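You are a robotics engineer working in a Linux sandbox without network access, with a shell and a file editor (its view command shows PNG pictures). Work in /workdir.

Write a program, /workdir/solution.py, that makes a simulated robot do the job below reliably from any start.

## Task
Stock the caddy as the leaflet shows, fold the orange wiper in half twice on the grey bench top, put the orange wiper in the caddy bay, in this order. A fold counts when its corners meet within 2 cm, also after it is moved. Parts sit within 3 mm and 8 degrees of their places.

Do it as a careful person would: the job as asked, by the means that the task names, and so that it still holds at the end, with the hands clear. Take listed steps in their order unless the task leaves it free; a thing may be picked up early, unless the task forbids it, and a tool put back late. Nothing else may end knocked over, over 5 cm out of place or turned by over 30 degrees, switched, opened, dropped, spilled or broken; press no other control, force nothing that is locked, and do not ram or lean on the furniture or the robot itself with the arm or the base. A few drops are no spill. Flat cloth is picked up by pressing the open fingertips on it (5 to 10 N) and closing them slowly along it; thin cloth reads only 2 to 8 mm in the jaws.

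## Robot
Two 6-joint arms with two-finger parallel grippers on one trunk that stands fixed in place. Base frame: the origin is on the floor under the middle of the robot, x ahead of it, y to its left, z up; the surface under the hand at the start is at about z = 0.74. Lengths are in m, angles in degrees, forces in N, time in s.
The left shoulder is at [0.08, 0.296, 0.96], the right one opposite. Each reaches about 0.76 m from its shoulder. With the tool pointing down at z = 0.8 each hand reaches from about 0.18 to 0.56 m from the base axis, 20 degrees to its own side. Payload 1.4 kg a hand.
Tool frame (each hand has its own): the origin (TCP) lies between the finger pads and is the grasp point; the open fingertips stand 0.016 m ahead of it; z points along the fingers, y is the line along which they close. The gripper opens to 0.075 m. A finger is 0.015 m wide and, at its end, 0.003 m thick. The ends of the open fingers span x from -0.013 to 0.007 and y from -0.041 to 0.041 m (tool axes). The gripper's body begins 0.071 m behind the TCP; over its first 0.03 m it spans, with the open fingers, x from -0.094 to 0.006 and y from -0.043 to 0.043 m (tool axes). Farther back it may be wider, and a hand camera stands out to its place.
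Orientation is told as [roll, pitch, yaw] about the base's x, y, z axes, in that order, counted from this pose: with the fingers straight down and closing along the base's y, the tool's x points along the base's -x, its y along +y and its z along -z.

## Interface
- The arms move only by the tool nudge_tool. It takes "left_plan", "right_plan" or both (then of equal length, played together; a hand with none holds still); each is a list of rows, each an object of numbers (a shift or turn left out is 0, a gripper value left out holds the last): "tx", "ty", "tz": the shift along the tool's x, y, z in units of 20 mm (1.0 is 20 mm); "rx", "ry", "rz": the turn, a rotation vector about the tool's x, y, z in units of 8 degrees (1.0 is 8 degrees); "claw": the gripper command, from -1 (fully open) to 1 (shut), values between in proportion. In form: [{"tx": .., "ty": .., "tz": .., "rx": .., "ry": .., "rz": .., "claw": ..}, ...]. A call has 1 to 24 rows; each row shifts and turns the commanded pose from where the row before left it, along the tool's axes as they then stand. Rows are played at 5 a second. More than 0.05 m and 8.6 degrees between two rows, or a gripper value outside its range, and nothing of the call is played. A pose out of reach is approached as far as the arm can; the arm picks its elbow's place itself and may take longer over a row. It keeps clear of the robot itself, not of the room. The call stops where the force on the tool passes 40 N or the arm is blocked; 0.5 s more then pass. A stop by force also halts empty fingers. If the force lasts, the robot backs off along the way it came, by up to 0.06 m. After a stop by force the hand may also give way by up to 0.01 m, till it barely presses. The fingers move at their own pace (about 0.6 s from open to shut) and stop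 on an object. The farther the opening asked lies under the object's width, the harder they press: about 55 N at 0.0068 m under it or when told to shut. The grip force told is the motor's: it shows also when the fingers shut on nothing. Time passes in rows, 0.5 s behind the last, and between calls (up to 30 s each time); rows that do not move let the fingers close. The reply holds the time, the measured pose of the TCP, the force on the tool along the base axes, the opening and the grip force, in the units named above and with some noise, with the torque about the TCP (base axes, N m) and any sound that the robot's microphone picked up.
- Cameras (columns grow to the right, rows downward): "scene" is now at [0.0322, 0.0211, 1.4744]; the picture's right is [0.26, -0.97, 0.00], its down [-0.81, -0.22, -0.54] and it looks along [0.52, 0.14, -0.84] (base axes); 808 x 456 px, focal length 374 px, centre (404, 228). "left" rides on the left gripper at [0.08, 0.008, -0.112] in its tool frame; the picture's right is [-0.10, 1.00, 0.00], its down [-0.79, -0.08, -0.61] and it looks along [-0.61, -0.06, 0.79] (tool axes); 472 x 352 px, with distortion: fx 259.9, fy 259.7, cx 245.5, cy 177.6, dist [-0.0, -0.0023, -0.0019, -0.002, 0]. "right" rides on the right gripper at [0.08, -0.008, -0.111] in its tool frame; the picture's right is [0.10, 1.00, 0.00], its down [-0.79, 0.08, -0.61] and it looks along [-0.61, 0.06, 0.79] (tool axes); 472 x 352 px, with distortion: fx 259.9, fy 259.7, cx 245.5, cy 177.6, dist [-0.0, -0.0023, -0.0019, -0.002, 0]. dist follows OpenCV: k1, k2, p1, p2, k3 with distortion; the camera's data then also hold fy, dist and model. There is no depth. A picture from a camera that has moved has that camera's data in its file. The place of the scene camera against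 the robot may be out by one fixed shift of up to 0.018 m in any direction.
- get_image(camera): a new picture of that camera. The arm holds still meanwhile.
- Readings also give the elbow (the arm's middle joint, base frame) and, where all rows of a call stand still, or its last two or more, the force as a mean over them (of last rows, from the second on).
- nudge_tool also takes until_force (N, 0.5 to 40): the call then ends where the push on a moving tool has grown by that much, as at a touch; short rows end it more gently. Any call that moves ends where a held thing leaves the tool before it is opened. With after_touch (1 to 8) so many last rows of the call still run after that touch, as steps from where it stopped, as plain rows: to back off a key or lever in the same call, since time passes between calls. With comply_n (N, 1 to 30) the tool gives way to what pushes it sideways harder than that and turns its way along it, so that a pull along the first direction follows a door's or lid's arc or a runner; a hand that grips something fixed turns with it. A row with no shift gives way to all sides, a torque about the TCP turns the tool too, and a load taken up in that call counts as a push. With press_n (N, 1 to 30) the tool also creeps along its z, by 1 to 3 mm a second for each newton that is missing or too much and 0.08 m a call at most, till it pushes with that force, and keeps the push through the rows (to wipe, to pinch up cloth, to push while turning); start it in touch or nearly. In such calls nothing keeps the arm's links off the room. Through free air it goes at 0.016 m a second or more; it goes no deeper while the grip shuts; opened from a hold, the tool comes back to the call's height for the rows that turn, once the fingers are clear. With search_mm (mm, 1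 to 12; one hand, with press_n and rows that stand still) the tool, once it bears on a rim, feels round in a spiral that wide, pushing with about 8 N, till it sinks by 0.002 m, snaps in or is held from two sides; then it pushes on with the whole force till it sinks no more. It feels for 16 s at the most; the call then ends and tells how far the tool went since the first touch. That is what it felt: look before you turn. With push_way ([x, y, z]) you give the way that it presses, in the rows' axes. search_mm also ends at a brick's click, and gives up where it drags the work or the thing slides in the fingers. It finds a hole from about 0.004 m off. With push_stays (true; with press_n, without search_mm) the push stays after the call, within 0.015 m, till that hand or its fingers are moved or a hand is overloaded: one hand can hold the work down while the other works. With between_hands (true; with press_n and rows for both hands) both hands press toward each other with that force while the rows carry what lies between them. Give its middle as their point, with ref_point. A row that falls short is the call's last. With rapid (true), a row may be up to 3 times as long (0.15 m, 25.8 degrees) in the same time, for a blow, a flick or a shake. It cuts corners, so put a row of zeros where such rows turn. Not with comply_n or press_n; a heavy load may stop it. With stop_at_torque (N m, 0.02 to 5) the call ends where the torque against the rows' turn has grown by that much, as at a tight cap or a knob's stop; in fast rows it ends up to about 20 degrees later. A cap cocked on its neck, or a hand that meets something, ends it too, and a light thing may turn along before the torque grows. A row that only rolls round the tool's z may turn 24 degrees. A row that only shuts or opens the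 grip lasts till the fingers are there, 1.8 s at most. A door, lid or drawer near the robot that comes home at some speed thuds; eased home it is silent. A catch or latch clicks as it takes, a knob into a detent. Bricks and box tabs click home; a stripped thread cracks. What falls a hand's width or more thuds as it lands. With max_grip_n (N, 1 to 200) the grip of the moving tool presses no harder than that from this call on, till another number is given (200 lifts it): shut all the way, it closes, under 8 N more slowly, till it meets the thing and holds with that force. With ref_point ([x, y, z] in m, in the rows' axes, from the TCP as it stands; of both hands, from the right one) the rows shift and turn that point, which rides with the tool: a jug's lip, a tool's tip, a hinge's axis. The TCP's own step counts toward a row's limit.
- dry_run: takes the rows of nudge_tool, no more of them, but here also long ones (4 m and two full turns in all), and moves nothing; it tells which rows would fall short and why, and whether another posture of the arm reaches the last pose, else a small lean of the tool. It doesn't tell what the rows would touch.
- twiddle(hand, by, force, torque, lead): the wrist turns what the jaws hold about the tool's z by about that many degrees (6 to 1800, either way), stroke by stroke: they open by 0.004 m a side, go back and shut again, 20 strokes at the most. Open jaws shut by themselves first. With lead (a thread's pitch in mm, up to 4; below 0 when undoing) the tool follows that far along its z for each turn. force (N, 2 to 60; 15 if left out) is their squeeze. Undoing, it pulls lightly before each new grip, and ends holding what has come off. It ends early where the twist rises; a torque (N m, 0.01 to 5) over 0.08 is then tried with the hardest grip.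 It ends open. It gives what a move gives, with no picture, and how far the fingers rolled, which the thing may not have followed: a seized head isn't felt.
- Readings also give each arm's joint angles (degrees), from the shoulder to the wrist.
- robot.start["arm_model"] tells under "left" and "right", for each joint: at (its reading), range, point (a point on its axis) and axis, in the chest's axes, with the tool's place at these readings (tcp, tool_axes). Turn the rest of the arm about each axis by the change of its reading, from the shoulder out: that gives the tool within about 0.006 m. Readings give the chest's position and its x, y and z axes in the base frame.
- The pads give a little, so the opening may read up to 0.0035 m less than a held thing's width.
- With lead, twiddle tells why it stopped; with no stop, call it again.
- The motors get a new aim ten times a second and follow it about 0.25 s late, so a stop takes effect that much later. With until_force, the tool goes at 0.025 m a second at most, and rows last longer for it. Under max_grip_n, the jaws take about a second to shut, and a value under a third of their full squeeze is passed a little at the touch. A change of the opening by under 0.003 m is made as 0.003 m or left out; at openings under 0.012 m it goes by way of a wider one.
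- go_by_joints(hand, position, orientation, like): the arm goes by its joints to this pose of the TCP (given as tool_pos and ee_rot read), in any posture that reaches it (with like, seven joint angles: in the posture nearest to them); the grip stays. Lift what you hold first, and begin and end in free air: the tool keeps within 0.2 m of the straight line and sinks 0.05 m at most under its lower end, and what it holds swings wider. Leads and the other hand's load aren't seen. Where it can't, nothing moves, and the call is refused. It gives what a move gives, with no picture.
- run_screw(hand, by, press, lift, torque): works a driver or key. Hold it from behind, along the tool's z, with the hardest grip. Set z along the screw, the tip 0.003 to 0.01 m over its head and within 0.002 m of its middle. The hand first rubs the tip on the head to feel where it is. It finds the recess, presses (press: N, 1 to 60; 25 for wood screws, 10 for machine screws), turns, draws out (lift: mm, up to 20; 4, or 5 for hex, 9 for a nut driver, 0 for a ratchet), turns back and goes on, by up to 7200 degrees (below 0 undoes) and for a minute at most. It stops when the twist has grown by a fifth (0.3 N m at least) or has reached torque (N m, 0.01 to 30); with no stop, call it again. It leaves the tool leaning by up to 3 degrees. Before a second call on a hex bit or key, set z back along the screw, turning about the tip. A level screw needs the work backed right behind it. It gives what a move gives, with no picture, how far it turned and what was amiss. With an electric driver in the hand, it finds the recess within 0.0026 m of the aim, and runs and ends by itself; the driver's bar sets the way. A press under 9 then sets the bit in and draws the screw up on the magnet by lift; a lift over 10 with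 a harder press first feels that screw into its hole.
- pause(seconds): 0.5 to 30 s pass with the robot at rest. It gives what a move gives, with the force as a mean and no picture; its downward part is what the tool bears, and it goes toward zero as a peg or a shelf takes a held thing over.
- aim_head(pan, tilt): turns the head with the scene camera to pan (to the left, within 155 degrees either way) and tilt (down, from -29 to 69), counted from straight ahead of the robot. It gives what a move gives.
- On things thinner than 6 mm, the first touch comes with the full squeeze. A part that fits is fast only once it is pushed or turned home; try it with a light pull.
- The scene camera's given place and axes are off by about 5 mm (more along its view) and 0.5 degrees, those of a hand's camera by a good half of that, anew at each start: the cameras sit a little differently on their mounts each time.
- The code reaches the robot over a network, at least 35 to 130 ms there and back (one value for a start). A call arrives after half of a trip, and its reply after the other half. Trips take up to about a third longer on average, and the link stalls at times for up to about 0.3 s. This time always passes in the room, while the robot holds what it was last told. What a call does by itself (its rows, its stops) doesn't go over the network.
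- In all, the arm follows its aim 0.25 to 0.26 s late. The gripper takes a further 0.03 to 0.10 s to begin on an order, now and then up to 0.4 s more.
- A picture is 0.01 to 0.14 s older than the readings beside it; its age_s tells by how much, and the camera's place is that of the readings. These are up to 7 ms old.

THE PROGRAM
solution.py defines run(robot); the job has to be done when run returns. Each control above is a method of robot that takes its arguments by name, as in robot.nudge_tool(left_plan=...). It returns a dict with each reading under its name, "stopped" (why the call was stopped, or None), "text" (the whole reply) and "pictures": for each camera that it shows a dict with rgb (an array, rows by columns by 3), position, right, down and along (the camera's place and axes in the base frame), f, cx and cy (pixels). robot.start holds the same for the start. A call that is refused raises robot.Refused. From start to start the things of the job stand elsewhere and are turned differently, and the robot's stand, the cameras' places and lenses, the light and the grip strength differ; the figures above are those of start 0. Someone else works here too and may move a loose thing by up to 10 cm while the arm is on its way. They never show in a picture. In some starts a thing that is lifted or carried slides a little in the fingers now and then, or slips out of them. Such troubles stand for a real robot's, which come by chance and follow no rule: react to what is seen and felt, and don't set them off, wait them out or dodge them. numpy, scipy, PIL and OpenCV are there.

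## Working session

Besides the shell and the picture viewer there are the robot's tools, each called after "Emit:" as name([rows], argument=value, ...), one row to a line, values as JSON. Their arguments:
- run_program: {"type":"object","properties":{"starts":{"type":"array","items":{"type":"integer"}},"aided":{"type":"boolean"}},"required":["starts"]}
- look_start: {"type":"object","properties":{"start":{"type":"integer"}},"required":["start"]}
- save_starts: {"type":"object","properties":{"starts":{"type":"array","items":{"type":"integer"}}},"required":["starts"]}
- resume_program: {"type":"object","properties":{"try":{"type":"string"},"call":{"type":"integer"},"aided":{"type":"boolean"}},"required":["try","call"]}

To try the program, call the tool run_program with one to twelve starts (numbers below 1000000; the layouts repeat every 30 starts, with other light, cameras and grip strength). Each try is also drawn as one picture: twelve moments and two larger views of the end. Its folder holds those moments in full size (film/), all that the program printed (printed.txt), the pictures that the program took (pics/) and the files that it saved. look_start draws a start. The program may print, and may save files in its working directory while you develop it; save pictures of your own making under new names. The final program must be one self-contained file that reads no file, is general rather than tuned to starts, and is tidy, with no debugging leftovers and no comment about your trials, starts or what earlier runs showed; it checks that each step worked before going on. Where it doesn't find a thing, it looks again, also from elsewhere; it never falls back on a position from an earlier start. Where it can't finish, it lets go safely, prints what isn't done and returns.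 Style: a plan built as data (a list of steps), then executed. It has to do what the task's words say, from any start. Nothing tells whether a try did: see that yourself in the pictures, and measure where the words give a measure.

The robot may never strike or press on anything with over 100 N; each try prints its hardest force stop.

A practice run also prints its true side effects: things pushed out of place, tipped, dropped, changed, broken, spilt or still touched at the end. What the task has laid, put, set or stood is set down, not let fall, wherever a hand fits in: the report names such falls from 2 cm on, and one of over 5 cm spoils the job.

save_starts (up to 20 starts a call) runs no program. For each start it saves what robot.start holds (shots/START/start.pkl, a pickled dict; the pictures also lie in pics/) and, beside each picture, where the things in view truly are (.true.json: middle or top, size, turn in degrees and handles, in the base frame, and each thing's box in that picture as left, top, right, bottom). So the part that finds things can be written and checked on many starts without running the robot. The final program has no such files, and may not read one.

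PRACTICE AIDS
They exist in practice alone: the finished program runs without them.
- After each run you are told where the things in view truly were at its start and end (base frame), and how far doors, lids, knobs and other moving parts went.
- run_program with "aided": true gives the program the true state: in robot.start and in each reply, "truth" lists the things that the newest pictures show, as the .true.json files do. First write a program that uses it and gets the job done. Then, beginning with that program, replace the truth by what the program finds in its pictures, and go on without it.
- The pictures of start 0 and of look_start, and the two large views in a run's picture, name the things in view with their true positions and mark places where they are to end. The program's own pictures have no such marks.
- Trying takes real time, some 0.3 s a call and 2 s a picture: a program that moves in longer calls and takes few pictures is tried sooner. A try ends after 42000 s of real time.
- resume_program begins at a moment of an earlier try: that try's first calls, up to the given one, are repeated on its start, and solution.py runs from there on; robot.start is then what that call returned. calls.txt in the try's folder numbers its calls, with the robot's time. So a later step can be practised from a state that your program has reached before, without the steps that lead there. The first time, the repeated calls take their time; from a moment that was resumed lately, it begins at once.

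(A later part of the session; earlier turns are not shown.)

```bash
cd /workdir/dev; cat src/60_wiper.py src/62_handling.py; cat a7.py
```

```text
# ---------------------------------------------------------------- seeing the wiper

WIPER_SIDE = 0.292
WIPER_Z = BENCH_Z + 0.002
WIPER_CHART = Chart((0.10, -0.85), (0.90, 0.40), 0.001)


def wiper_cover(view):
    """For each pixel the share that the wiper takes up."""
    red, green, blue = np.moveaxis(view.smooth + 5, -1, 0)
    orange = (red > 2.0 * blue) & (red > 1.45 * green) & (green > 1.27 * blue)
    core = ndimage.binary_opening(orange, np.ones((4, 4)))
    if core.sum() < 250:
        raise Trouble("the wiper is not seen")
    warm = view.rgb[..., 1] - view.rgb[..., 2]
    usual = blurred(warm * core, 4) / np.maximum(blurred(core, 4), 1e-6)
    usual = np.where(ndimage.binary_dilation(core, iterations=12), usual, np.inf)
    return np.where(core, 1, np.clip(warm / np.maximum(usual, 0.5 * np.median(warm[core])), 0, 1)).astype(np.float32)


@dataclass
class Corner:
    """Where two straight stretches of an outline meet: their directions from there, their lengths."""

    point: np.ndarray
    ways: np.ndarray
    lengths: np.ndarray
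    blunt: float
    index: int

    @property
    def angle(self):
        return np.degrees(np.arccos(self.ways[0] @ self.ways[1]))


def line_through(points):
    """The middle and direction of the line that fits points, and their greatest distance from it."""
    offsets = points - points.mean(0)
    way = np.linalg.svd(offsets, full_matrices=False)[2][0]
    return points.mean(0), way * np.sign(way @ offsets[-1]), np.abs(np.cross(offsets, way)[:, 2]).max()


def crossing(a, a_way, b, b_way):
    return a + a_way * np.cross(b - a, b_way)[2] / np.cross(a_way, b_way)[2]


class Outline:
    """The wiper's outline as if it all lay at one height, counter-clockwise from above.

    With near, it is the outline of the piece that shows most around that point.
    """

    def __init__(self, view, near=None, z=WIPER_Z):
        self.view, pixels = view, view.project(WIPER_CHART.points(z))
        self.seen = ~cover(view, grow=3, arms=False)(WIPER_CHART.points(z))
        mask = (view.sample(pixels, blurred(wiper_cover(view), 0.5)) > 0.5) & self.seen
        around = True if near is None else np.linalg.norm(WIPER_CHART.points(near[2]) - near, axis=-1) < 0.07
        self.mask = ndimage.binary_fill_holes(largest_patch(mask, around))
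        if self.mask.sum() < 1000:
            raise Trouble("the wiper is not on the bench")
        border = cv2.findContours(self.mask.astype(np.uint8), cv2.RETR_EXTERNAL, cv2.CHAIN_APPROX_NONE)[0][0]
        places = ndimage.gaussian_filter1d(WIPER_CHART.place(border[:, 0, ::-1]), 1.5, axis=0, mode="wrap")
        run = np.cumsum(np.linalg.norm(places - np.roll(places, 1, 0), axis=1))
        even = np.arange(0, run[-1], 0.001)
        self.points = np.c_[np.stack([np.interp(even, run, each) for each in places.T], 1), np.full(len(even), z)]
        self.sure = WIPER_CHART.read(ndimage.minimum_filter(self.seen, 7), self.points) > 0.5
        self.sure &= ~cover(view)(self.points)
        self.area = self.mask.sum() * WIPER_CHART.cell**2
        self.middle = at_height(WIPER_CHART.place(np.argwhere(self.mask).mean(0)), z)

    def farthest(self, heading):
        return self.points[(self.points @ level(heading)).argmax()]

    def inward_at(self, tip):
        """The heading from a tip of the outline into the cloth."""
        gaps = np.linalg.norm(self.points - tip, axis=1)
        return heading_of(self.points[gaps < gaps.min() + 0.03].mean(0) - tip)

    @cached_property
    def depth(self):
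        return ndimage.distance_transform_edt(self.mask) * WIPER_CHART.cell

    @cached_property
    def corners(self):
        before, after = (unit(np.roll(self.points, shift, 0) - self.points) for shift in (20, -20))
        bend = np.degrees(np.arctan2(np.cross(-before, after)[:, 2], -(before * after).sum(1)))
        corners = []
        for index in np.flatnonzero((bend == ndimage.maximum_filter1d(bend, 41, mode="wrap")) & (bend > 45)):
            sides = [(index + way * np.arange(8, 320)) % len(bend) for way in (1, -1)]
            if not all(self.sure[side[5:22]].all() for side in sides):
                continue
            lengths = [max(n for n in range(20, 313, 4) if n == 20 or line_through(self.points[side[:n]])[2] < 0.004)
                       for side in sides]
            (a, a_way, _), (b, b_way, _) = (line_through(self.points[side[:min(n, 50)]]) for side, n in zip(sides, lengths))
            point = crossing(a, a_way, b, b_way)
            corners.append(Corner(point, np.array([a_way, b_way]), (np.array(lengths) + 8) / 1000,
                                  np.linalg.norm(self.points - point, axis=1).min(), index))
        return corners

    @cached_property
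    def frame(self):
        """The corners of the four straight lines that fit best, counter-clockwise."""
        corners = np.c_[cv2.boxPoints(cv2.minAreaRect(self.points[:, :2].astype(np.float32))), [self.middle[2]] * 4]
        corners = corners[np.argsort(heading_of(corners - self.middle))]
        for reach in (0.04, 0.015, 0.008):
            lines = []
            for start, side in zip(corners, np.roll(corners, -1, 0) - corners):
                share = (self.points - start) @ side / (side @ side)
                near = (np.abs(share - 0.5) < 0.42) & (np.abs(np.cross(self.points - start, unit(side))[:, 2]) < reach)
                lines.append(line_through(self.points[near])[:2] if near.sum() > 20 else (start, unit(side)))
            corners = np.array([crossing(*lines[k - 1], *lines[k]) for k in range(4)])
        return corners

    def misfit(self, length, width):
        """By how much the outline departs from a rectangle of this size."""
        sides = np.roll(self.frame, -1, 0) - self.frame
        lengths = np.linalg.norm(sides, axis=1)
        outside = np.cross(self.points[:, None] - self.frame, unit(sides))[..., 2].max(1)
        skew = abs(unit(sides[0] - sides[2]) @ (sides[1] - sides[3])) / 2
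        dbg('misfit', lengths, round(outside.max(), 4), round(outside.min(), 4), round(skew, 4))  #dbg
        return max(min(np.abs(lengths - np.roll([length, width] * 2, k)).max() for k in (0, 1)),
                   outside.max(), -outside.min() / 2, skew / 2)


PLY_CHART = Chart((-0.03, -0.03), (0.09, 0.07), 0.00075)
# The step in shade that marks a ply's edge; what a cell of the outline is worth as one; the cost of a bend and of a cell of depth.
PLY_STEP, PLY_RIM, PLY_BEND, PLY_DEPTH = 0.01, 0.08, 0.15, 0.12


def best_runs(gains):
    """For each cell the most that can be gained on a fairly straight way from there to the last column."""
    runs = gains.copy()
    for column in reversed(range(gains.shape[1] - 1)):
        ahead = runs[:, column + 1]
        runs[:, column] += np.maximum(ahead, ndimage.maximum_filter1d(ahead, 3) - PLY_BEND)
    return runs


def ply_corners(view, corner, ways):
    """The top ply's corner near a corner of the folded wiper, and the tip of the outline that lies farthest from it.

    ways are the directions of the two edges from that corner. The top ply's edges run
    along the outline, or within it as sharp steps from shade to light.
    """
    offsets = PLY_CHART.points(0)[..., :2]
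    places = corner + offsets @ ways
    pixels, hidden = view.project(places), cover(view, grow=3, arms=False)(places)
    cloth = largest_patch(ndimage.binary_fill_holes(view.sample(pixels, blurred(wiper_cover(view), 0.5)) > 0.5) & ~hidden)
    if cloth.sum() < 1500:
        raise Trouble("the wiper's corner is not seen")
    depth, shade = ndimage.distance_transform_edt(cloth | hidden), np.log(view.sample(pixels)[..., 0] + 20)
    scores = -PLY_DEPTH * np.cumsum(cloth, 1)
    for turned in (np.asarray, np.transpose):
        slope = ndimage.gaussian_filter(turned(shade), (1.1, 3.0), order=(1, 0))
        sharp = np.clip((slope - ndimage.median_filter(slope, (9, 1))) / PLY_STEP, 0, 1) - 0.6
        gains = np.select([turned(hidden), turned(depth) > 3.5, turned(depth) > 0], [0, sharp, PLY_RIM - 0.02 * (turned(depth) - 1)], -1)
        scores = scores + turned(best_runs(gains))
    top = places[cloth][scores[cloth].argmax()]
    tips = [places[cloth][(offsets[cloth] @ shares).argmin()] for shares in ([1, 0.45], [0.45, 1])]
    return top, max(tips, key=lambda tip: np.linalg.norm(tip - top))


# ---------------------------------------------------------------- handling the wiper

PLEAT_OPENING = 0.040
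SHUT = 0.0
MOST_ROLL = 0.3
# Openings of the jaws: empty, the least with a good hold, the most with one ply, the most with any cloth.
EMPTY, THINNEST, ONE_PLY, THICKEST = 0.0002, 0.0008, 0.0031, 0.018


@dataclass
class Pinch:
    """A grip on flat cloth: the place between the open fingertips and the way from the first to the second.

    Fingertips that stand on the cloth draw its top ply into a pleat; on the bench astride a corner they
    gather all plies. The hand moves by drift while its fingers close. facing, if given,
    tells which way round the hand has to stand. The second fingertip stands higher than the first by rise.
    """

    place: np.ndarray
    way: np.ndarray
    opening: float = PLEAT_OPENING
    drift: np.ndarray = field(default_factory=lambda: np.zeros(3))
    facing: np.ndarray = None
    cost: float = 0.0
    rise: float = 0.0
    weight: float = 7.0

    def at(self, opening):
        return self.place + self.drift * max(1 - opening / self.opening, 0)

    def moved(self, motion):
        turn = motion[:3, :3]
        return replace(self, place=carry(motion, self.place), way=turn @ self.way, drift=turn @ self.drift,
                       facing=None if self.facing is None else turn @ self.facing)


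@dataclass
class Hold:
    """A pinch and the hand's heading and lean for it."""

    pinch: Pinch
    heading: float
    lean: float
    cost: float = 0.0

    @property
    def axes(self):
        return tool_axes(self.heading, self.lean)

    def pose(self, opening=FULL_OPENING):
        span = np.clip(opening + 0.003, 0.016, self.pinch.opening)
        roll = np.cross(self.pinch.way, UP) * min(self.pinch.rise / span, MOST_ROLL)
        return at_tip(self.pinch.at(opening), Rotation.from_rotvec(roll).as_matrix() @ self.axes)

    def moved(self, motion):
        return replace(self, pinch=self.pinch.moved(motion), heading=self.heading + heading_of(motion[:3, 0]))


def tips(rig, hands=SIDE):
    return {hand: tip_of(rig.arms[hand].pose) for hand in hands}


def holds_for(room, hand, pinch):
    """The ways in which a hand can take a pinch, each with the arm's balls there."""
    holds = [Hold(replace(pinch, facing=level(heading)), heading, lean, pinch.cost + (lean / 25) ** 2)
             for heading in wrapped(heading_of(pinch.way) + np.array([-90, 90])) for lean in range(-20, 56, 5)
             if pinch.facing is None or pinch.facing @ level(heading) > -1e-6]
    poses = np.array([[hold.pose(), hold.pose(0), shifted(hold.pose(), 0.04 * UP)] for hold in holds])
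    points, axes = poses[..., :3, 3], poses[..., :3, :3]
    fits = room.arms[hand].reaches(points, axes, 0.012, 5).all(1)
    twists = wrapped(heading_of(axes[..., 1]) - 90 - heading_of(points - arm_root(hand)))
    balls = [arm_balls(hand, points[:, k], axes[:, k], pinch.opening * (k != 1)) for k in range(poses.shape[1])]
    costs = crowding(np.min([room.clearance(each) for each in balls], 0), 0.015) + ((twists / 70) ** 4).max(1)
    return [(replace(holds[k], cost=holds[k].cost + costs[k]), [(middles[k], radii) for middles, radii in balls])
            for k in np.flatnonzero(fits & (costs < 100))]


def best_holds(room, pinches, idle=None):
    """The cheapest holds, out of several pinches for each hand, that keep the arms apart; and their cost.

    idle holds the balls of an arm that stays where it is.
    """
    options = [[option for pinch in some for option in holds_for(room, hand, pinch)] for hand, some in pinches.items()]
    choices = [(sum(hold.cost for hold, _ in each), *zip(*each)) for each in product(*options)]
    best, least = None, 200
    for cost, holds, balls in sorted(choices, key=lambda choice: choice[0]):
        if cost < least:
            cost += crowding(min(map(balls_apart, balls[0], repeat(idle) if idle else balls[1])) - 0.012, 0.025)
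        if cost < least:
            best, least = dict(zip(pinches, holds)), cost
    return best, least


def choose_holds(room, pinches, idle=None):
    holds, cost = best_holds(room, pinches, idle)
    if holds is None:
        raise Trouble("the hands cannot take the wiper where it lies")
    dbg('chosen', round(cost, 1), [(round(h.heading), h.lean, h.pinch.place[:2]) for h in holds.values()])  #dbg
    return holds


def hover_over(rig, room, holds, height, opening=None):
    travel(rig, room, {hand: shifted(hold.pose(), height * UP) for hand, hold in holds.items()},
           jaws={hand: opening or hold.pinch.opening for hand, hold in holds.items()})


def touch_down(rig, poses, weights):
    """Bring fingertips straight down until they press with their weights; returns how far off they are."""
    rig.settle({hand: shifted(pose, 0.009 * UP) for hand, pose in poses.items()}, within=0.002, step=0.02)
    rig.press({hand: [shifted(pose, z * UP) for z in (0.006, 0.003, 0.001, 0, 0)] for hand, pose in poses.items()},
              {hand: [-share * weights[hand] * UP for share in (0, 0, 0, 0.5, 1)] for hand in poses})
    misses = {hand: tips(rig)[hand] - tip_of(pose) for hand, pose in poses.items()}
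    dbg('touch', {hand: (np.round(1e3 * misses[hand], 1), rig.arms[hand].force) for hand in poses})  #dbg
    return {hand: np.clip(miss, (-0.01, -0.01, -0.004), (0.01, 0.01, 0.03)) for hand, miss in misses.items()}


def lift_off(rig, weights, height=0.025, opening=None):
    """Take the weights off the fingertips before they rise, so that they do not skid."""
    rises, shares = (0, 0, 0.003, 0.01, height), (0.6, 0.2, 0, 0, 0)
    rig.press({hand: [shifted(rig.arms[hand].pose, rise * UP) for rise in rises] for hand in weights},
              {hand: [-share * weight * UP for share in shares] for hand, weight in weights.items()},
              None if opening is None else dict.fromkeys(weights, [opening] * len(rises)))


def pinch_up(rig, holds):
    """Press the fingertips on the cloth, close them along it and lift; returns the holds that caught it, as they came about."""
    weights = {hand: hold.pinch.weight for hand, hold in holds.items()}
    misses = touch_down(rig, {hand: hold.pose() for hand, hold in holds.items()}, weights)
    for until, push in ((0.014, 3.3), (SHUT, 1.6)):
        for _ in range(3):
            count = int(max(max(rig.arms[hand].opening for hand in holds) - until, 0) / 0.0036) + 1
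            openings = {hand: line(rig.arms[hand].opening, until, count) for hand in holds}
            ways = {hand: [shifted(hold.pose(each), misses[hand]) if hold.pinch.drift.any() else hold.pose() for each in openings[hand]]
                    for hand, hold in holds.items()}
            forces = {hand: [push * unit(hold.pinch.drift) - weights[hand] * UP] * count for hand, hold in holds.items()}
            if not rig.press(ways, forces, openings):
                break
    lift_off(rig, weights, opening=SHUT)
    [rig.look(hand) for hand in holds]; W('closed')  #dbg
    dbg('closed', [rig.arms[hand].opening for hand in holds])  #dbg
    return {hand: hold.moved(pose_of(at_height(misses[hand], 0))) for hand, hold in holds.items()
            if THINNEST <= rig.arms[hand].opening < THICKEST}


def close_on(rig, holds):
    caught = pinch_up(rig, holds)
    if len(caught) < len(holds):
        raise Trouble("the fingers did not catch the wiper")
    return caught


def lead_wiper(rig, room, tracks, ends, shares=None, step=0.025, **options):
    """Lead fingertips along equally long lists of points while the hands turn toward end axes."""
    wishes = {}
    for hand, track in tracks.items():
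        start = rig.arms[hand].pose
        end = at_tip(track[-1], ends[hand])
        shares = line(0, 1, len(track)) if shares is None else shares
        wishes[hand] = [at_tip(point, turning(hand, start, end, share)) for point, share in zip(track, shares)]
    follow(rig, room, wishes, step=step, **options)
    if any(rig.arms[hand].opening < EMPTY for hand in tracks):
        raise Trouble("the wiper slipped out of the fingers")


def line(start, end, count):
    return np.linspace(start, end, count + 1)[1:]


def carry_wiper(rig, room, tops, axes, **options):
    """Lift the held cloth and bring the fingertips to their tops, turning it on the way."""
    starts = tips(rig, tops)
    first, last = (np.mean(list(each.values()), 0) for each in (starts, tops))
    shares = line(0, 1, 10)
    late, early = np.clip(1.6 * shares - 0.6, 0, 1), np.minimum(2 * shares, 1)
    across, up = (late, early) if last[2] > first[2] + 0.05 else (shares, shares**3)
    middles = first + (last - first) * np.c_[across, across, up]
    tracks = {}
    for hand in tops:
        out, goal = starts[hand] - first, tops[hand] - last
        turns = heading_of(out) + wrapped(heading_of(goal) - heading_of(out)) * across
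        spans = line(np.linalg.norm(out[:2]), np.linalg.norm(goal[:2]), len(shares))
        tracks[hand] = middles + level(turns) * spans[:, None] + shares[:, None] * goal[2] * UP
    lead_wiper(rig, room, tracks, axes, across, step=0.03, rest=3, **options)


def span_of(rig):
    return np.linalg.norm(np.subtract(*tips(rig).values()))


def park(rig, room, hands=SIDE):
    away = [hand for hand in hands if gap(rig.arms[hand].pose, park_pose(hand))[0] > 0.05]
    if away:
        travel(rig, room, {hand: park_pose(hand) for hand in away})


def look_over(rig, room):
    """The wiper's outline with the hands out of the way; where it does not show, the head looks round."""
    park(rig, room)
    outline = None
    for pan in (0, -25, 25):
        if pan:
            rig.take(rig.robot.aim_head(pan=pan, tilt=HEAD_TILT))
        with suppress(Trouble):
            outline = Outline(rig.look("scene"))
            break
    if pan:
        rig.take(rig.robot.aim_head(pan=0, tilt=HEAD_TILT))
    if outline is None:
        raise Trouble("the wiper is not found")
    dbg_survey(outline)  #dbg
    if not pan and (room.floor(outline.points) == BENCH_Z).all():
        follow_caddy(rig, room, outline.view)
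    return outline


def let_go(rig, room, hands=SIDE):
    """Bring held cloth down well within the bench's edge, open the hands and take them out of the way."""
    holding = {hand: tip for hand, tip in tips(rig, hands).items() if rig.arms[hand].opening < THICKEST and tip[2] > WIPER_Z + 0.035}
    with suppress(Trouble):
        if holding:
            inward = max(room.front + 0.15 - min(tip[0] for tip in holding.values()), 0) * level(0)
            tracks = {hand: [tip + inward / 2, *line(tip + inward, at_height(tip + inward, WIPER_Z + 0.02), 4)] for hand, tip in holding.items()}
            lead_wiper(rig, room, tracks, {hand: rig.arms[hand].pose[:3, :3] for hand in holding})
    rig.shift(dict.fromkeys(hands, 0.003 * UP), jaws=dict.fromkeys(hands, PLEAT_OPENING), rest=2)
    park(rig, room, hands)
import pickle,sys
from lib import *
it=pickle.load(open('patches.pkl','rb')); OFF=PLY_CHART.points(0)[...,:2]
for i in it:
    i['cloth']=largest_patch(ndimage.binary_fill_holes(i['cov']>0.5)&~i['hidden']); i['depth']=ndimage.distance_transform_edt(i['cloth']|i['hidden']); i['shade']=np.log(i['rgb'][...,0]+20)
it=[i for i in it if i['cloth'].sum()>1500]
def old(i,STEP=0.01,RIM=0.08,DEPTH=0.12):
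    cloth,hidden,depth,shade=i['cloth'],i['hidden'],i['depth'],i['shade']
    scores = -DEPTH * np.cumsum(cloth, 1)
    for turned in (np.asarray, np.transpose):
        slope = ndimage.gaussian_filter(turned(shade), (1.1, 3.0), order=(1, 0))
        sharp = np.clip((slope - ndimage.median_filter(slope, (9, 1))) / STEP, 0, 1) - 0.6
        gains = np.select([turned(hidden), turned(depth) > 3.5, turned(depth) > 0], [0, sharp, RIM - 0.02 * (turned(depth) - 1)], -1)
        scores = scores + turned(best_runs(gains))
    return OFF[cloth][scores[cloth].argmax()]
def tile(i,t,S=1.7):
    im=np.clip(cv2.resize(i['rgb'],None,fx=S,fy=S,interpolation=cv2.INTER_CUBIC)*1.2,0,255).astype(np.uint8)[...,::-1].copy()
    def dot(p,c,r=2): cv2.circle(im,tuple(int(x*S) for x in PLY_CHART.cells(p)[::-1]),r,c,-1 if r<4 else 1)
    [dot(p,(0,255,0)) for p in i['ao']]; dot(i['a'],(255,0,0),3); dot(t,(255,255,255),5)
    im=im[::-1].copy(); cv2.putText(im,f"{i['R'].replace('start','')}:{i['n']}{i['h'][0]}{i['kind']}",(2,12),0,0.42,(0,255,255)); return im
def sheet(sel,n=7):
    ims=[tile(*s) for s in sel]; ims+=[ims[0]*0]*(-len(ims)%n)
    cv2.imwrite('../view/v.png',np.vstack([np.hstack(ims[k:k+n]) for k in range(0,len(ims),n)]))
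def score(f,**k):
    t=[f(i,**k) for i in it]; e=np.array([np.linalg.norm(a-i['a']) for a,i in zip(t,it)]); K=np.array([i['kind'] for i in it])
    print(k,[(int((e[K==n]>0.008).sum()),int((K==n).sum()),round(1e3*np.median(e[K==n]),1)) for n in (2,4)]); return t,e
if __name__=='__main__':
    t,e=score(old); sheet([(i,a) for i,a,x in zip(it,t,e) if x>0.008 and i['kind']==4][:28])
```

```bash
cd /workdir/dev; cat src/50_stocking.py
```

```text
# ---------------------------------------------------------------- stocking the caddy

PART_GRIP = 20.0
# Where a part's axis crosses the pads, in the tool's frame: well inside, near the rear corner, near the front corner.
PAD_POINTS = np.array([(-0.003, 0, 0.004), (0.001, 0, 0.011), (-0.006, 0, 0.012)])
TOOL_Y = np.array([0.0, 1.0, 0.0])
TAKING_GAP, LEAVING_GAP, OVER, CLEAR, DETOUR = 0.012, 0.008, 0.032, 0.105, 25.0
# Where a part is aimed, beside its socket as seen, in one try after another.
FEELING_ROUND = np.array([0, 0, 2, 2, 2, 3.5, 3.5, 3.5, 0])[:, None] / 1000 * level(np.array([0, 0, 0, 120, 240, 60, 180, 300, 0]))


@dataclass
class Way:
    """How the hand comes to a part's place: how the part lies in the tool's frame and where the tool's y points.

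    The hand comes straight down from a height, and to that height from above and behind.
    It stops short where the fingers would meet the floor.
    """

    held: Part
    across: np.ndarray = None
    height: float = OVER
    short: float = 0.0
    cost: float = np.inf

    def pose(self, place, rise=0.0):
        return shifted(place.frame(self.across) @ np.linalg.inv(self.held.frame(TOOL_Y)), (self.short + rise) * UP)

    def clear_of(self, place):
        pose = self.pose(place)
        return shifted(pose, backing(pose[:3, :3]))


def backing(axes):
    """The shift from a part's place to above all parts, so far back that the hand's camera shows the place."""
    lean = np.degrees(np.arccos(np.clip(-axes[..., 2:, 2], -1, 1)))
    return CLEAR * UP - unit(axes[..., 2] * [1, 1, 0]) * 0.003 * np.clip(lean - 20, 0, 45)


def width_held(held):
    """The part's width where its axis passes nearest to the pads' middle."""
    height = (PAD_POINTS[0] - held.foot) @ held.axis
    return 2 * held.kind.radius_at(min(height - 0.006, held.kind.length - 0.001))


def grips_for(kind, plain=False):
    """The ways in which a part may lie in the tool's frame, and what each costs."""
    height = np.clip(kind.shoulder - 0.007, 0.037, 0.058)
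    spots = [(height, PAD_POINTS[0], 0), (height, PAD_POINTS[1], 5), (height, PAD_POINTS[2], 5)]
    if kind.radii[-2] > 0.007 and kind.length > kind.shoulder:
        spots.append((kind.length - 0.002, PAD_POINTS[2], 15))
    grips = [(Part(kind, point - height * axis, axis), cost + (angle / 40) ** 2)
             for height, point, cost in spots[:1 if plain else None] for angle in range(-140, 141, 5)
             for axis in [-np.array([np.sin(np.radians(angle)), 0, np.cos(np.radians(angle))])]]
    return [held for held, _ in grips], np.array([cost for _, cost in grips])


def strain(arm, points, axes):
    """A cost that grows toward the ends of an arm's reach and has no bound beyond them."""
    spare, angle = arm.leeway(points, axes)
    costs = sum(weight * np.maximum(1 - left / wanted, 0) ** 2 for weight, left, wanted in ((8, spare, 0.04), (20, spare, 0.015), (20, angle, 10)))
    return np.where((spare > 0.003) & (angle > 1), costs, np.inf)


def ways_to(room, place, grips, play):
    """For each grip the cheapest way to a place, with the jaws open by a play."""
    kind, arm = place.kind, room.arms[PART_HAND]
    across = level(np.arange(0, 360, 6)) @ place.frame()[:3, :3].T
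    poses = place.frame(across) @ np.linalg.inv([held.frame(TOOL_Y) for held in grips])[:, None]
    points, axes = poses[..., :3, 3], poses[..., :3, :3]
    sunk = room.floor(place.middle) - (points + tip_in(axes))[..., 2] + (kind.radius + 0.003) * np.abs(axes[..., 2, 1])
    grip, spin = np.nonzero((axes[..., 2, 2] < -0.15) & (sunk < (0.012 if room.held else 0.0005)) & (strain(arm, points, axes) < np.inf))
    sunk = np.maximum(sunk[grip, spin], 0)
    points, axes, widths = points[grip, spin] + sunk[:, None] * UP, axes[grip, spin], np.array([width_held(held) for held in grips])[grip]
    near = replace(room, parts={each: part for each, part in room.parts.items() if each != kind and np.linalg.norm(part.foot - place.foot) < 0.25})
    load = place.foot + np.linspace(kind.radius, kind.length - 0.006, 4)[:, None] * place.axis

    def cost_at(shifts, loaded=True):
        gaps = np.zeros(len(points))
        for width in np.unique(widths.round(4)):
            some = widths.round(4) == width
            middles, radii = arm_balls(PART_HAND, (points + shifts)[some], axes[some], width + play)
            gaps[some] = near.clearance((middles, radii + 0.004 * (radii > 0.0075)))
        if loaded:
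            gaps = np.minimum(gaps, near.distance(load + (shifts + 0 * points)[:, None]).min(1) - kind.radius)
        return 30 * np.maximum(1 - gaps / 0.007, 0) ** 2 + 30000 * np.maximum(0.001 - gaps, 0) + strain(arm, points + shifts, axes)

    back, ways = backing(axes), [Way(held) for held in grips]
    rising = [np.maximum(cost_at((2 * OVER * UP + back) / 3), cost_at((OVER * UP + 2 * back) / 3)), 2 + np.maximum(cost_at(0.06 * UP), cost_at(0.09 * UP))]
    costs = ((solve_arm(PART_HAND, points, axes)[0][:, 5] / 70) ** 4 + 2000 * sunk + np.maximum(cost_at(0, False), cost_at(OVER * UP))
             + 0.5 * np.maximum(cost_at(back), np.min(rising, 0)))
    for k, (cost, steep) in enumerate(zip(costs, np.argmin(rising, 0))):
        if cost < min(ways[grip[k]].cost, 170 if room.held else 90):
            ways[grip[k]] = Way(grips[grip[k]], across[spin[k]], (OVER, 0.09)[steep], sunk[k], cost)
    return ways


def costs_to(room, place, grips):
    return np.array([way.cost for way in ways_to(room, place, grips, LEAVING_GAP if place.seated else TAKING_GAP)])


def spare_places(room, kind, lying):
    """Free places for a part at several distances from the arm, standing and, if asked, lying."""
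    points = Chart((room.front + 0.05, room.caddy[1, 3] - 0.05), (0.6, room.wall - 0.08), 0.01).points(0.0).reshape(-1, 3)
    points[:, 2] = room.floor(points)
    free = room.distance(points + 0.015 * UP, but=kind)
    reach, places = np.linalg.norm((points - arm_root(PART_HAND))[:, :2], axis=1), []
    for wanted in (0.3, 0.38, 0.46, 0.54):
        best = (np.minimum(free, 0.09) - np.abs(reach - wanted)).argmax()
        if free[best] > 0.035:
            places.append(Part(kind, points[best]))
        if lying and free[best] > 0.055 and wanted < 0.5:
            outward = heading_of(points[best] - arm_root(PART_HAND))
            places += [Part(kind, points[best] + kind.radius * UP - axis * kind.length / 2, axis) for axis in level(outward + np.arange(0, 360, 90))]
    return places


def plan_leg(room, kind):
    """The way to take a part, unless it is held, and where to put it: into its socket, or down for a better grip."""
    seat, part = kind.seat(room.caddy), room.parts.get(kind)
    for plain in (True, False):
        grips, own = ([room.held], 0) if room.held else grips_for(kind, plain)
        takes = [Way(room.held, cost=0.0)] if room.held else ways_to(room, part, grips, TAKING_GAP)
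        costs = own + np.array([way.cost for way in takes])
        totals = costs + costs_to(room, seat, grips)
        dbg('direct', kind.name, plain, round(costs.min(), 1), round(totals.min(), 1))  #dbg
        if totals.min() < (np.inf if room.held else 45 if plain else 70):
            return takes[totals.argmin()], seat, totals.min()
    if np.isinf(costs.min()):
        return None, None, np.inf
    lying = room.held.axis[2] > -0.5 if room.held else part.tilt > 45
    places, (every, dear) = [seat] + spare_places(room, kind, lying), grips_for(kind)
    table = np.array([costs_to(room, place, every) for place in places])
    legs, to_go = DETOUR + (table[:, None] + table + dear).min(-1), np.r_[0, [np.inf] * (len(places) - 1)]
    for _ in range(2):
        to_go = np.minimum(to_go, (legs + to_go).min(1))
    totals = costs + (np.array([costs_to(room, place, grips) for place in places]) if room.held else table) + to_go[:, None]
    place, grip = np.unravel_index(totals.argmin(), totals.shape)
    dbg('detour', kind.name, places[place].foot, places[place].axis, round(totals.min(), 1))  #dbg
    return takes[grip], places[place], totals.min()


def sight_held(view, held):
    """How the held part lies in the tool's frame, by the hand's picture; it may have slid downward in the jaws."""
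    hidden, maps, part = cover(view), paints_of(view), held.moved(view.tool)
    across, pivot = view.tool[:3, 1], (PAD_POINTS[0] - held.foot) @ held.axis
    fits = []
    for start in (part, best_match(maps, part, np.outer(np.arange(-0.012, 0.025, 0.002), -UP), [part.axis], hidden)[0]):
        def prior(each):
            shift = each.foot - start.foot + pivot * (each.axis - start.axis)
            return np.r_[shift / [0.0012, 0.0012, 0.005], shift @ across / 0.001, (each.axis - start.axis) / 0.015]

        fitted, share = fit_part(view, start, hidden, prior)
        fits.append((share + match_part(maps, part.kind, fitted.foot[None], fitted.axis, hidden)[0] + 0.05 * (start is part), share, fitted))
    _, share, fitted = max(fits, key=lambda fit: fit[0])
    dbg_part('held', view, None, fitted, fits[0][0], fits[1][0], share, 1e3 * fitted.apart(part))  #dbg
    return fitted.moved(np.linalg.inv(view.tool)) if share > 0.5 else held


def sight_seat(view, room, search=0):
    """The held part's socket, put right across the line of sight by the rings that the hand's picture shows."""
    kind, hidden = room.held.kind, cover(view, [room.held.moved(view.tool), *room.parts.values()])
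    sighting = sight_deck(view, room.caddy, 0, hidden) or search and sight_deck(view, room.caddy, search, hidden)
    mouth, off = carry(room.caddy, kind.socket), np.zeros(3)
    if sighting and sighting.marks >= 60:
        off, sight = carry(sighting.caddy, kind.socket) - mouth, unit(mouth - view.eye)
        off -= (off @ sight) * sight
    dbg('deck', view.n, sighting and sighting.marks, np.round(1e3 * off, 1))  #dbg
    astray = np.linalg.norm(off) > 0.005 if sighting else (~hidden(carry(room.caddy, ring_samples(32)[0]))).mean() > 0.6
    if search and astray and not room.just_surveyed:
        raise Trouble("the caddy is not where it was")
    return kind.seat(shifted(room.caddy, off))


def go(rig, *poses, **options):
    """Take the parts' hand through poses."""
    stopped = rig.move({PART_HAND: poses}, **options)
    if stopped:
        raise Trouble(f"a move was cut short ({stopped})")


def set_jaws(rig, opening, **options):
    rig.shift({PART_HAND: np.zeros(3)}, jaws={PART_HAND: opening}, rest=2, **options)


def resight(rig, room, part, within):
    """A part as the hand's camera shows it now, if it shows its place."""
    view = rig.look(PART_HAND)
    seen, merit = sight_part(view, room, part, within) if shows(view, room, part) else (part, LIKELY)
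    if merit < LIKELY:
        del room.parts[part.kind]
        raise Trouble(f"the {part.kind.name} is not where it should be")
    return seen


def pick_up(rig, room, part, way):
    """Come down on a part, sighted on the way, take it and lift it clear."""
    arm, kind, width = rig.arms[PART_HAND], part.kind, width_held(way.held)
    travel(rig, room, {PART_HAND: way.clear_of(part)}, BENCH_Z + 0.14, jaws={PART_HAND: width + TAKING_GAP}, rest=1)
    part = resight(rig, room, part, 0.008)
    go(rig, way.pose(part, way.height), way.pose(part, OVER), step=0.025, rest=1)
    part = resight(rig, room, part, 0.005)
    go(rig, way.pose(part, OVER - 0.008), way.pose(part), step=0.012)
    rig.settle({PART_HAND: way.pose(part)}, within=0.003, tries=1)
    held, room.last_hold = part.moved(np.linalg.inv(arm.pose)), part.foot
    set_jaws(rig, SHUT, max_grip_n=PART_GRIP)
    dbg('grip', kind.name, round(width, 4), arm.opening, np.round(1e3 * (held.foot - way.held.foot), 1))  #dbg
    del room.parts[kind]
    if not -0.0045 < arm.opening - width < 0.002:
        set_jaws(rig, width + TAKING_GAP)
        raise Trouble(f"the fingers missed the {kind.name}")
    room.held = Part(kind, held.foot * [1, 0, 1], unit(held.axis * [1, 0, 1]))
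    go(rig, way.pose(part, OVER), way.pose(part, way.height), way.clear_of(part), step=0.03)


def way_with_held(room, place):
    way = ways_to(room, place, [room.held], LEAVING_GAP if place.seated else TAKING_GAP)[0]
    if way.across is None:
        raise Trouble(f"the {place.kind.name} cannot be put down as it is held")
    return way


def sink(rig, room, way, seat):
    """Lower the held part from over its socket into it; where it meets the deck, lift it again and tell so."""
    def rise():
        return room.held.moved(rig.arms[PART_HAND].pose).foot[2] - seat.foot[2]

    go(rig, way.pose(seat, OVER - 0.002), way.pose(seat, OVER - 0.005), step=0.004)
    go(rig, way.pose(seat, OVER - 0.007), way.pose(seat, OVER - 0.009), step=0.004, touching=rise() < 0.023)
    dbg_sink('over', rig, room, seat)  #dbg
    go(rig, way.pose(seat, 0.011), step=0.004, touching=True)
    dbg_sink('in', rig, room, seat)  #dbg
    if rise() < 0.015:
        go(rig, way.pose(seat, -0.002), step=0.006, touching=True)
        dbg_sink('down', rig, room, seat)  #dbg
    if rise() < 0.007:
        return True
    go(rig, way.pose(seat, OVER + 0.012), way.pose(seat, OVER), step=0.012, rest=1)
    return False


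def put_down(rig, room, place):
    """Lower the held part to a place, sighting it and its socket on the way; let go and see that it is there."""
    kind = place.kind
    travel(rig, room, {PART_HAND: way_with_held(room, place).clear_of(place)}, BENCH_Z + 0.14, rest=1)
    view = rig.look(PART_HAND)
    room.held, room.last_hold = sight_held(view, room.held), place.foot
    place = sight_seat(view, room, search=30) if place.seated else place
    way = way_with_held(room, place)
    go(rig, way.pose(place, way.height), way.pose(place, OVER), step=0.02, rest=1)
    for aside in FEELING_ROUND:
        view = rig.look(PART_HAND)
        way.held = room.held = sight_held(view, room.held)
        if not place.seated:
            go(rig, way.pose(place, 0.008), step=0.008)
            go(rig, way.pose(place, -0.002), step=0.004, touching=True)
            break
        place = sight_seat(view, room)
        if sink(rig, room, way, replace(place, foot=place.foot + aside)):
            break
    else:
        go(rig, way.pose(place, way.height), way.clear_of(place), step=0.03)
        set_aside(rig, room)
        raise Trouble(f"the {kind.name} does not go into its socket")
    set_jaws(rig, width_held(room.held) + (LEAVING_GAP if place.seated else TAKING_GAP), touching=True)
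    room.held, room.parts[kind], room.just_surveyed = None, replace(place, sure=True), False
    rig.move({PART_HAND: [way.pose(place, rise) for rise in (0.005, 0.012, 0.02, OVER)]}, touching=True)
    go(rig, way.pose(place, way.height), way.clear_of(place), step=0.03, rest=1)
    seen = resight(rig, room, room.parts[kind], 0.003 if place.seated else 0.012)
    if not place.seated:
        room.parts[kind] = seen


def set_aside(rig, room):
    """Put the held part down in the free place that the hand gets to best."""
    places = spare_places(room, room.held.kind, lying=True)
    put_down(rig, room, min(places, key=lambda place: costs_to(room, place, [room.held])[0]))


def stock(kind, rig, room):
    """Bring a part into its socket, by way of other places where one grip does not do."""
    if room.held and room.held.kind != kind:
        set_aside(rig, room)
    for _ in range(4):
        if is_seated(kind, rig, room):
            return
        if kind not in room.parts and not room.held:
            raise Trouble(f"the {kind.name} is not found")
        way, place, cost = plan_leg(room, kind)
        if np.isinf(cost):
            raise Trouble(f"the hand finds no way with the {kind.name}")
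        if not room.held:
            pick_up(rig, room, room.parts[kind], way)
        put_down(rig, room, place)


def is_seated(kind, rig, room):
    return kind in room.parts and room.parts[kind].seated


def regain_parts(rig, room):
    """After trouble: feel whether a part is still held, rise straight up and find everything anew."""
    arm = rig.arms[PART_HAND]
    if room.held:
        set_jaws(rig, SHUT, max_grip_n=PART_GRIP)
        if arm.opening < 0.007:
            room.held, room.last_hold = None, at_height(arm.point, BENCH_Z)
    if arm.point[2] < BENCH_Z + 0.12:
        rig.move({PART_HAND: [shifted(arm.pose, 0.04 * UP), shifted(arm.pose, backing(arm.pose[:3, :3]))]}, step=0.02)
    survey_room(rig, room)



def free_hands(rig, room):
    """Put down what is still held, take the hands out of the way and lift the limit on the grip."""
    if room.held:
        set_aside(rig, room)
    park(rig, room)
    set_jaws(rig, FULL_OPENING, max_grip_n=200)
```

```bash
cd /workdir/dev; cat a6.py; time python3 a7.py
```

```text
"""corner patches with truth, for tuning the ply detector"""
import glob,pickle
from lib import *
from a2 import items
it=[dict(i,kind=2,others=[i['low']]) for i in items()]
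for f in sorted(glob.glob('../runs/*/s*_stack.pkl')):
    d=pickle.load(open(f,'rb')); R=f.split('/')[2]
    if 'top' not in d: continue
    vf=glob.glob(f'../runs/{R}/v{d["view"]:03d}_*')
    it.append(dict(R=R,n=d['view'],h='left',vf=vf[0],corner=at_height(d['corner'],d['top'][2]),ways=d['ways'],top=d['all'][3],low=d['all'][0],others=list(d['all'][:3]),kind=4))
for f in sorted(glob.glob('../runs/147*/s*_plies.pkl')):
    d=pickle.load(open(f,'rb')); R=f.split('/')[2]
    if len(d['views'])!=1: continue
    hem=Hem(d['hem']); n=d['views']['left']
    it.append(dict(R=R,n=n,h='left',vf=glob.glob(f'../runs/{R}/v{n:03d}_*')[0],corner=d['hem']['left'],ways=np.array([hem.inward,hem.along]),top=d['all'][3],low=d['all'][0],others=list(d['all'][:3]),kind=4))
out=[]
for i in it:
    v=load_view(i['vf']); places=i['corner']+PLY_CHART.points(0)[...,:2]@i['ways']; px=v.project(places)
    app=lambda p:(v.eye+(p-v.eye)*(i['corner'][2]-v.eye[2])/(p[2]-v.eye[2])-i['corner'])@i['ways'].T
    i['a']=app(i['top']); i['ao']=[app(p) for p in i['others']]
    if not (-0.025<i['a'][0]<0.07 and -0.025<i['a'][1]<0.05) or max(np.linalg.norm(i['top']-p) for p in i['others'])>0.075: continue
    try: i['cov']=v.sample(px,blurred(wiper_cover(v),0.5))
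    except Trouble: continue
    i['hidden']=cover(v,grow=3,arms=False)(places); i['rgb']=v.sample(px); out.append(i)
pickle.dump(out,open('patches.pkl','wb')); print(len(out),sum(i['kind']==4 for i in out))
{} [(65, 402, np.float64(2.9)), (43, 78, np.float64(10.2))]
real	0m4.698s
user	0m4.426s
sys	0m0.300s
```

View /workdir/view/v.png

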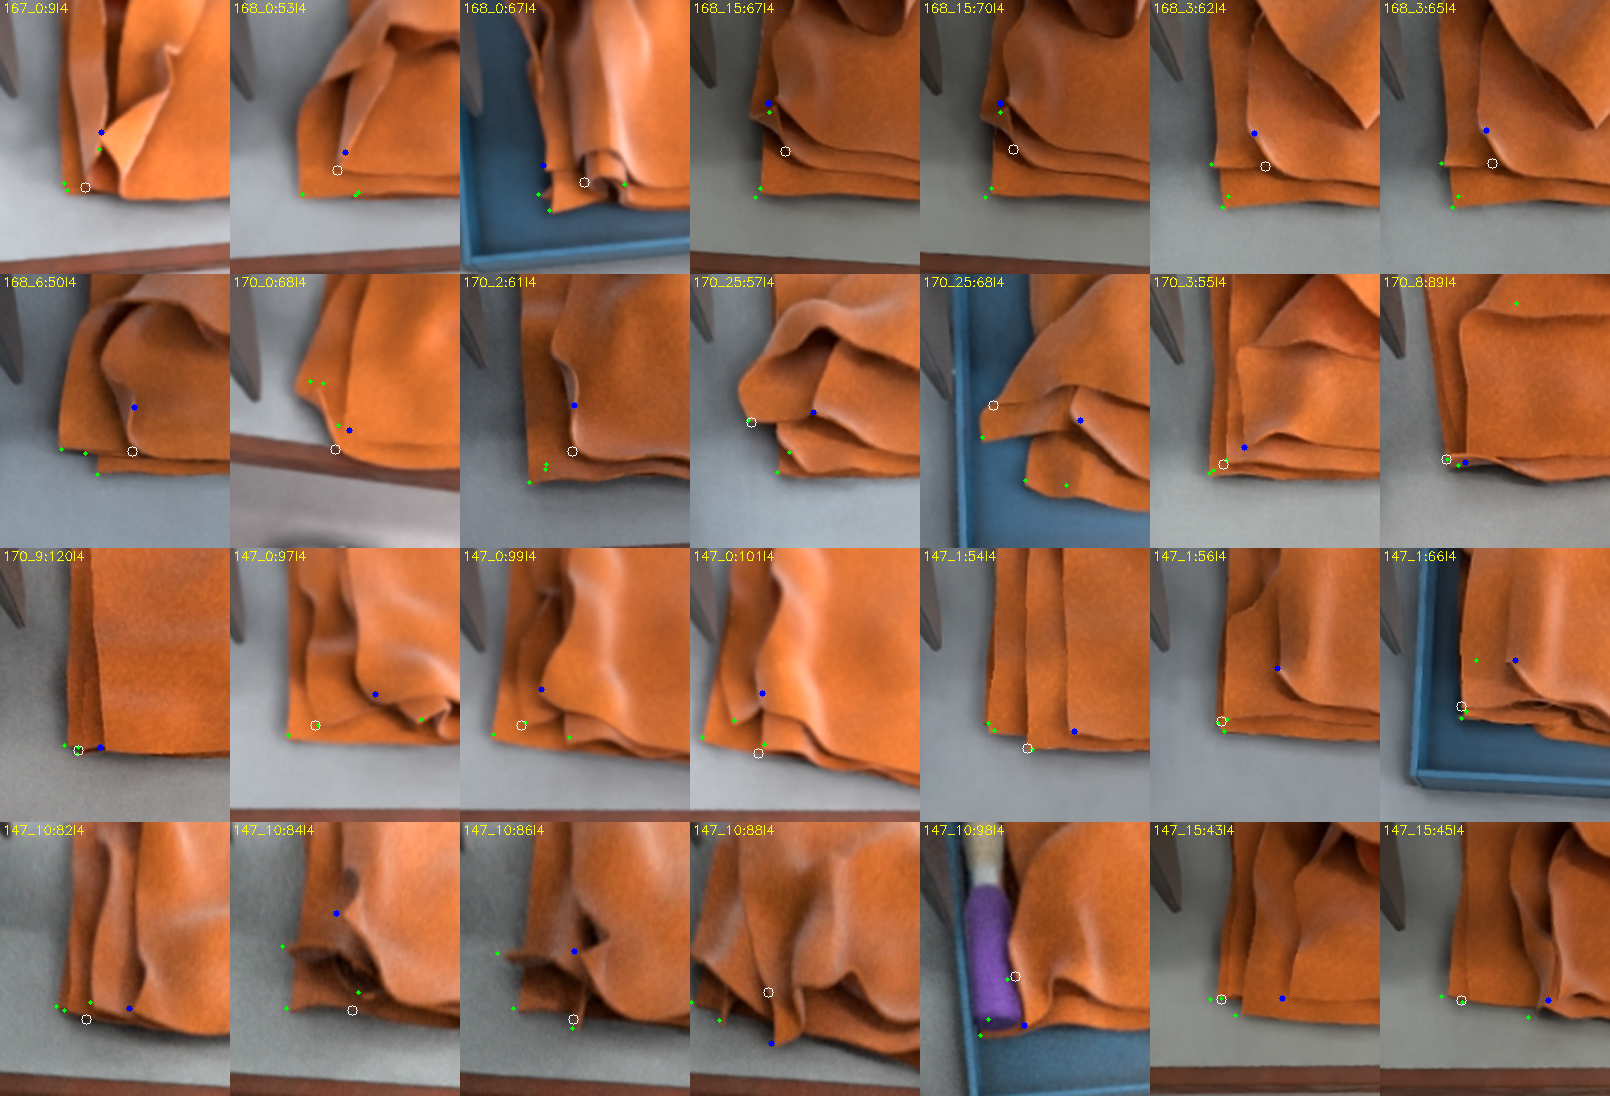

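```bash
cd /workdir/dev; cat > a8.py <<'E'
from a7 import *
import a7
def runs(gains,BEND):
    r=gains.copy()
    for c in reversed(range(gains.shape[1]-1)):
        a=r[:,c+1]; r[:,c]+=np.maximum(a,ndimage.maximum_filter1d(a,3)-BEND)
    return r
def new(i,STEP=0.01,RIM=0.08,D0=0.12,D1=0.0,BEND=0.15,TH=0.6,S0=1.1,S1=3.0,M=9,RD=3.5,LEN=1e3,CL=1):
    cloth,hidden,depth,shade=i['cloth'],i['hidden'],i['depth'],i['shade']
    scores=-D0*np.cumsum(cloth,1)-D1*np.cumsum(cloth,0)
    for turned in (np.asarray,np.transpose):
        key=(turned.__name__,S0,S1,M)
        if key not in i:
            slope=ndimage.gaussian_filter(turned(shade),(S0,S1),order=(1,0)); i[key]=(slope-ndimage.median_filter(slope,(M,1))).astype(np.float32)
        sharp=np.clip(i[key]/STEP,0,CL)-TH
        gains=np.select([turned(hidden),turned(depth)>RD,turned(depth)>0],[0,sharp,RIM-0.02*(turned(depth)-1)],-1)
        scores=scores+turned(runs(gains,BEND))
    return OFF[cloth][scores[cloth].argmax()]
def loss(k,kind):
    e=np.array([np.linalg.norm(new(i,**k)-i['a']) for i in it if i['kind']==kind]); return np.minimum(e,0.02).mean()*1e3,int((e>0.008).sum())
if __name__=='__main__':
    kind=int(sys.argv[1])
    k=dict(STEP=0.01,RIM=0.08,D0=0.12,D1=0.0,BEND=0.15,TH=0.6,S0=1.1,S1=3.0,RD=3.5,CL=1)
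    G=dict(D0=[-1,-0.7,-0.5,-0.3,-0.15,0,0.06,0.12,0.2],D1=[-0.7,-0.5,-0.3,-0.15,0,0.06,0.12],STEP=[0.005,0.007,0.01,0.014,0.02],RIM=[-0.1,0,0.08,0.15,0.25,0.35],BEND=[0.05,0.15,0.3,0.6,1],TH=[0.4,0.5,0.6,0.7,0.8],S1=[1.5,3,4.5],S0=[0.8,1.1,1.5],RD=[2.5,3.5,4.5])
    best=loss(k,kind); print(best)
    for r in range(2):
        for n,vs in G.items():
            for v in vs:
                if v!=k[n]:
                    l=loss({**k,n:v},kind)
                    if l[0]<best[0]-0.01: best=l; k[n]=v
        print(best,k,flush=True)
E
nproc; (timeout 400 python3 a8.py 4 > /tmp/a4.txt &  timeout 400 python3 a8.py 2 > /tmp/a2.txt; wait); cat /tmp/a4.txt /tmp/a2.txt
```

```text
2
(np.float64(10.889971272822839), 43)
(np.float64(8.312024243960384), 30) {'STEP': 0.014, 'RIM': 0.08, 'D0': -0.15, 'D1': 0.0, 'BEND': 0.15, 'TH': 0.8, 'S0': 1.1, 'S1': 3.0, 'RD': 3.5, 'CL': 1}
(np.float64(8.312024243960384), 30) {'STEP': 0.014, 'RIM': 0.08, 'D0': -0.15, 'D1': 0.0, 'BEND': 0.15, 'TH': 0.8, 'S0': 1.1, 'S1': 3.0, 'RD': 3.5, 'CL': 1}
(np.float64(4.930776092593252), 65)
(np.float64(4.700522317998658), 68) {'STEP': 0.01, 'RIM': 0.08, 'D0': 0, 'D1': 0.0, 'BEND': 0.15, 'TH': 0.6, 'S0': 1.1, 'S1': 1.5, 'RD': 3.5, 'CL': 1}
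(np.float64(4.583950134090835), 64) {'STEP': 0.014, 'RIM': 0.08, 'D0': 0, 'D1': 0.0, 'BEND': 0.15, 'TH': 0.5, 'S0': 1.1, 'S1': 1.5, 'RD': 3.5, 'CL': 1}
```

```bash
cd /workdir/dev; cat > a9.py <<'E'
from a8 import *
for i in it: i['t']=(i['top']-i['corner'])@i['ways'].T; i['o']=[(p-i['corner'])@i['ways'].T for p in i['others']]
for k in (dict(),dict(D0=0),dict(D0=0,STEP=0.014,TH=0.5,S1=1.5),dict(D0=0,STEP=0.014,TH=0.6,S1=2),dict(D0=-0.15,STEP=0.014,TH=0.8),dict(D0=-0.15,STEP=0.012,TH=0.7),dict(D0=-0.3,STEP=0.012,TH=0.8,D1=-0.1)):
    t=np.array([new(i,**k) for i in it]); K=np.array([i['kind'] for i in it])
    e=np.array([min(np.linalg.norm(a-i['t']),np.linalg.norm(a-i['a']),np.linalg.norm(a-(i['a']+i['t'])/2)) for a,i in zip(t,it)])
    true=np.array([max(np.linalg.norm(i['top']-p) for p in i['others']) for i in it])
    est=[]
    for a,i in zip(t,it):
        c=i['cloth']; tips=[OFF[c][(OFF[c]@s).argmin()] for s in ([1,0.45],[0.45,1])]; est.append(max(np.linalg.norm(p-a) for p in tips))
    est=np.array(est)
    print(k,[(int((e[K==n]>0.008).sum()),round(1e3*np.median(e[K==n]),1)) for n in (2,4)],'acc good/bad',[[(int(((est<th)&(true<0.02)&(K==n)).sum()),int(((est<th)&(true>0.02)&(K==n)).sum())) for th in (0.012,0.016)] for n in (2,4)],[int(((true<0.02)&(K==n)).sum()) for n in (2,4)])
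k=dict(D0=-0.15,STEP=0.014,TH=0.8); t=np.array([new(i,**k) for i in it]); e=np.array([min(np.linalg.norm(a-i['t']),np.linalg.norm(a-i['a']),np.linalg.norm(a-(i['a']+i['t'])/2)) for a,i in zip(t,it)])
sheet([(i,a) for i,a,x in zip(it,t,e) if x>0.008 and i['kind']==4][:21])
E
python3 a9.py
```

```text
{} [(51, np.float64(2.3)), (31, np.float64(3.7))] acc good/bad [[(137, 24), (170, 28)], [(8, 15), (10, 25)]] [210, 14]
{'D0': 0} [(51, np.float64(2.1)), (33, np.float64(4.6))] acc good/bad [[(133, 21), (170, 24)], [(8, 14), (10, 22)]] [210, 14]
{'D0': 0, 'STEP': 0.014, 'TH': 0.5, 'S1': 1.5} [(47, np.float64(2.1)), (29, np.float64(3.4))] acc good/bad [[(131, 19), (171, 23)], [(8, 14), (9, 22)]] [210, 14]
{'D0': 0, 'STEP': 0.014, 'TH': 0.6, 'S1': 2} [(52, np.float64(2.1)), (29, np.float64(3.4))] acc good/bad [[(134, 22), (173, 26)], [(8, 13), (9, 21)]] [210, 14]
{'D0': -0.15, 'STEP': 0.014, 'TH': 0.8} [(104, np.float64(2.8)), (23, np.float64(3.3))] acc good/bad [[(139, 38), (169, 39)], [(6, 14), (10, 19)]] [210, 14]
{'D0': -0.15, 'STEP': 0.012, 'TH': 0.7} [(79, np.float64(2.4)), (25, np.float64(3.4))] acc good/bad [[(136, 21), (169, 23)], [(6, 12), (10, 18)]] [210, 14]
{'D0': -0.3, 'STEP': 0.012, 'TH': 0.8, 'D1': -0.1} [(382, np.float64(90.9)), (67, np.float64(91.4))] acc good/bad [[(8, 0), (9, 1)], [(1, 0), (1, 0)]] [210, 14]
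```

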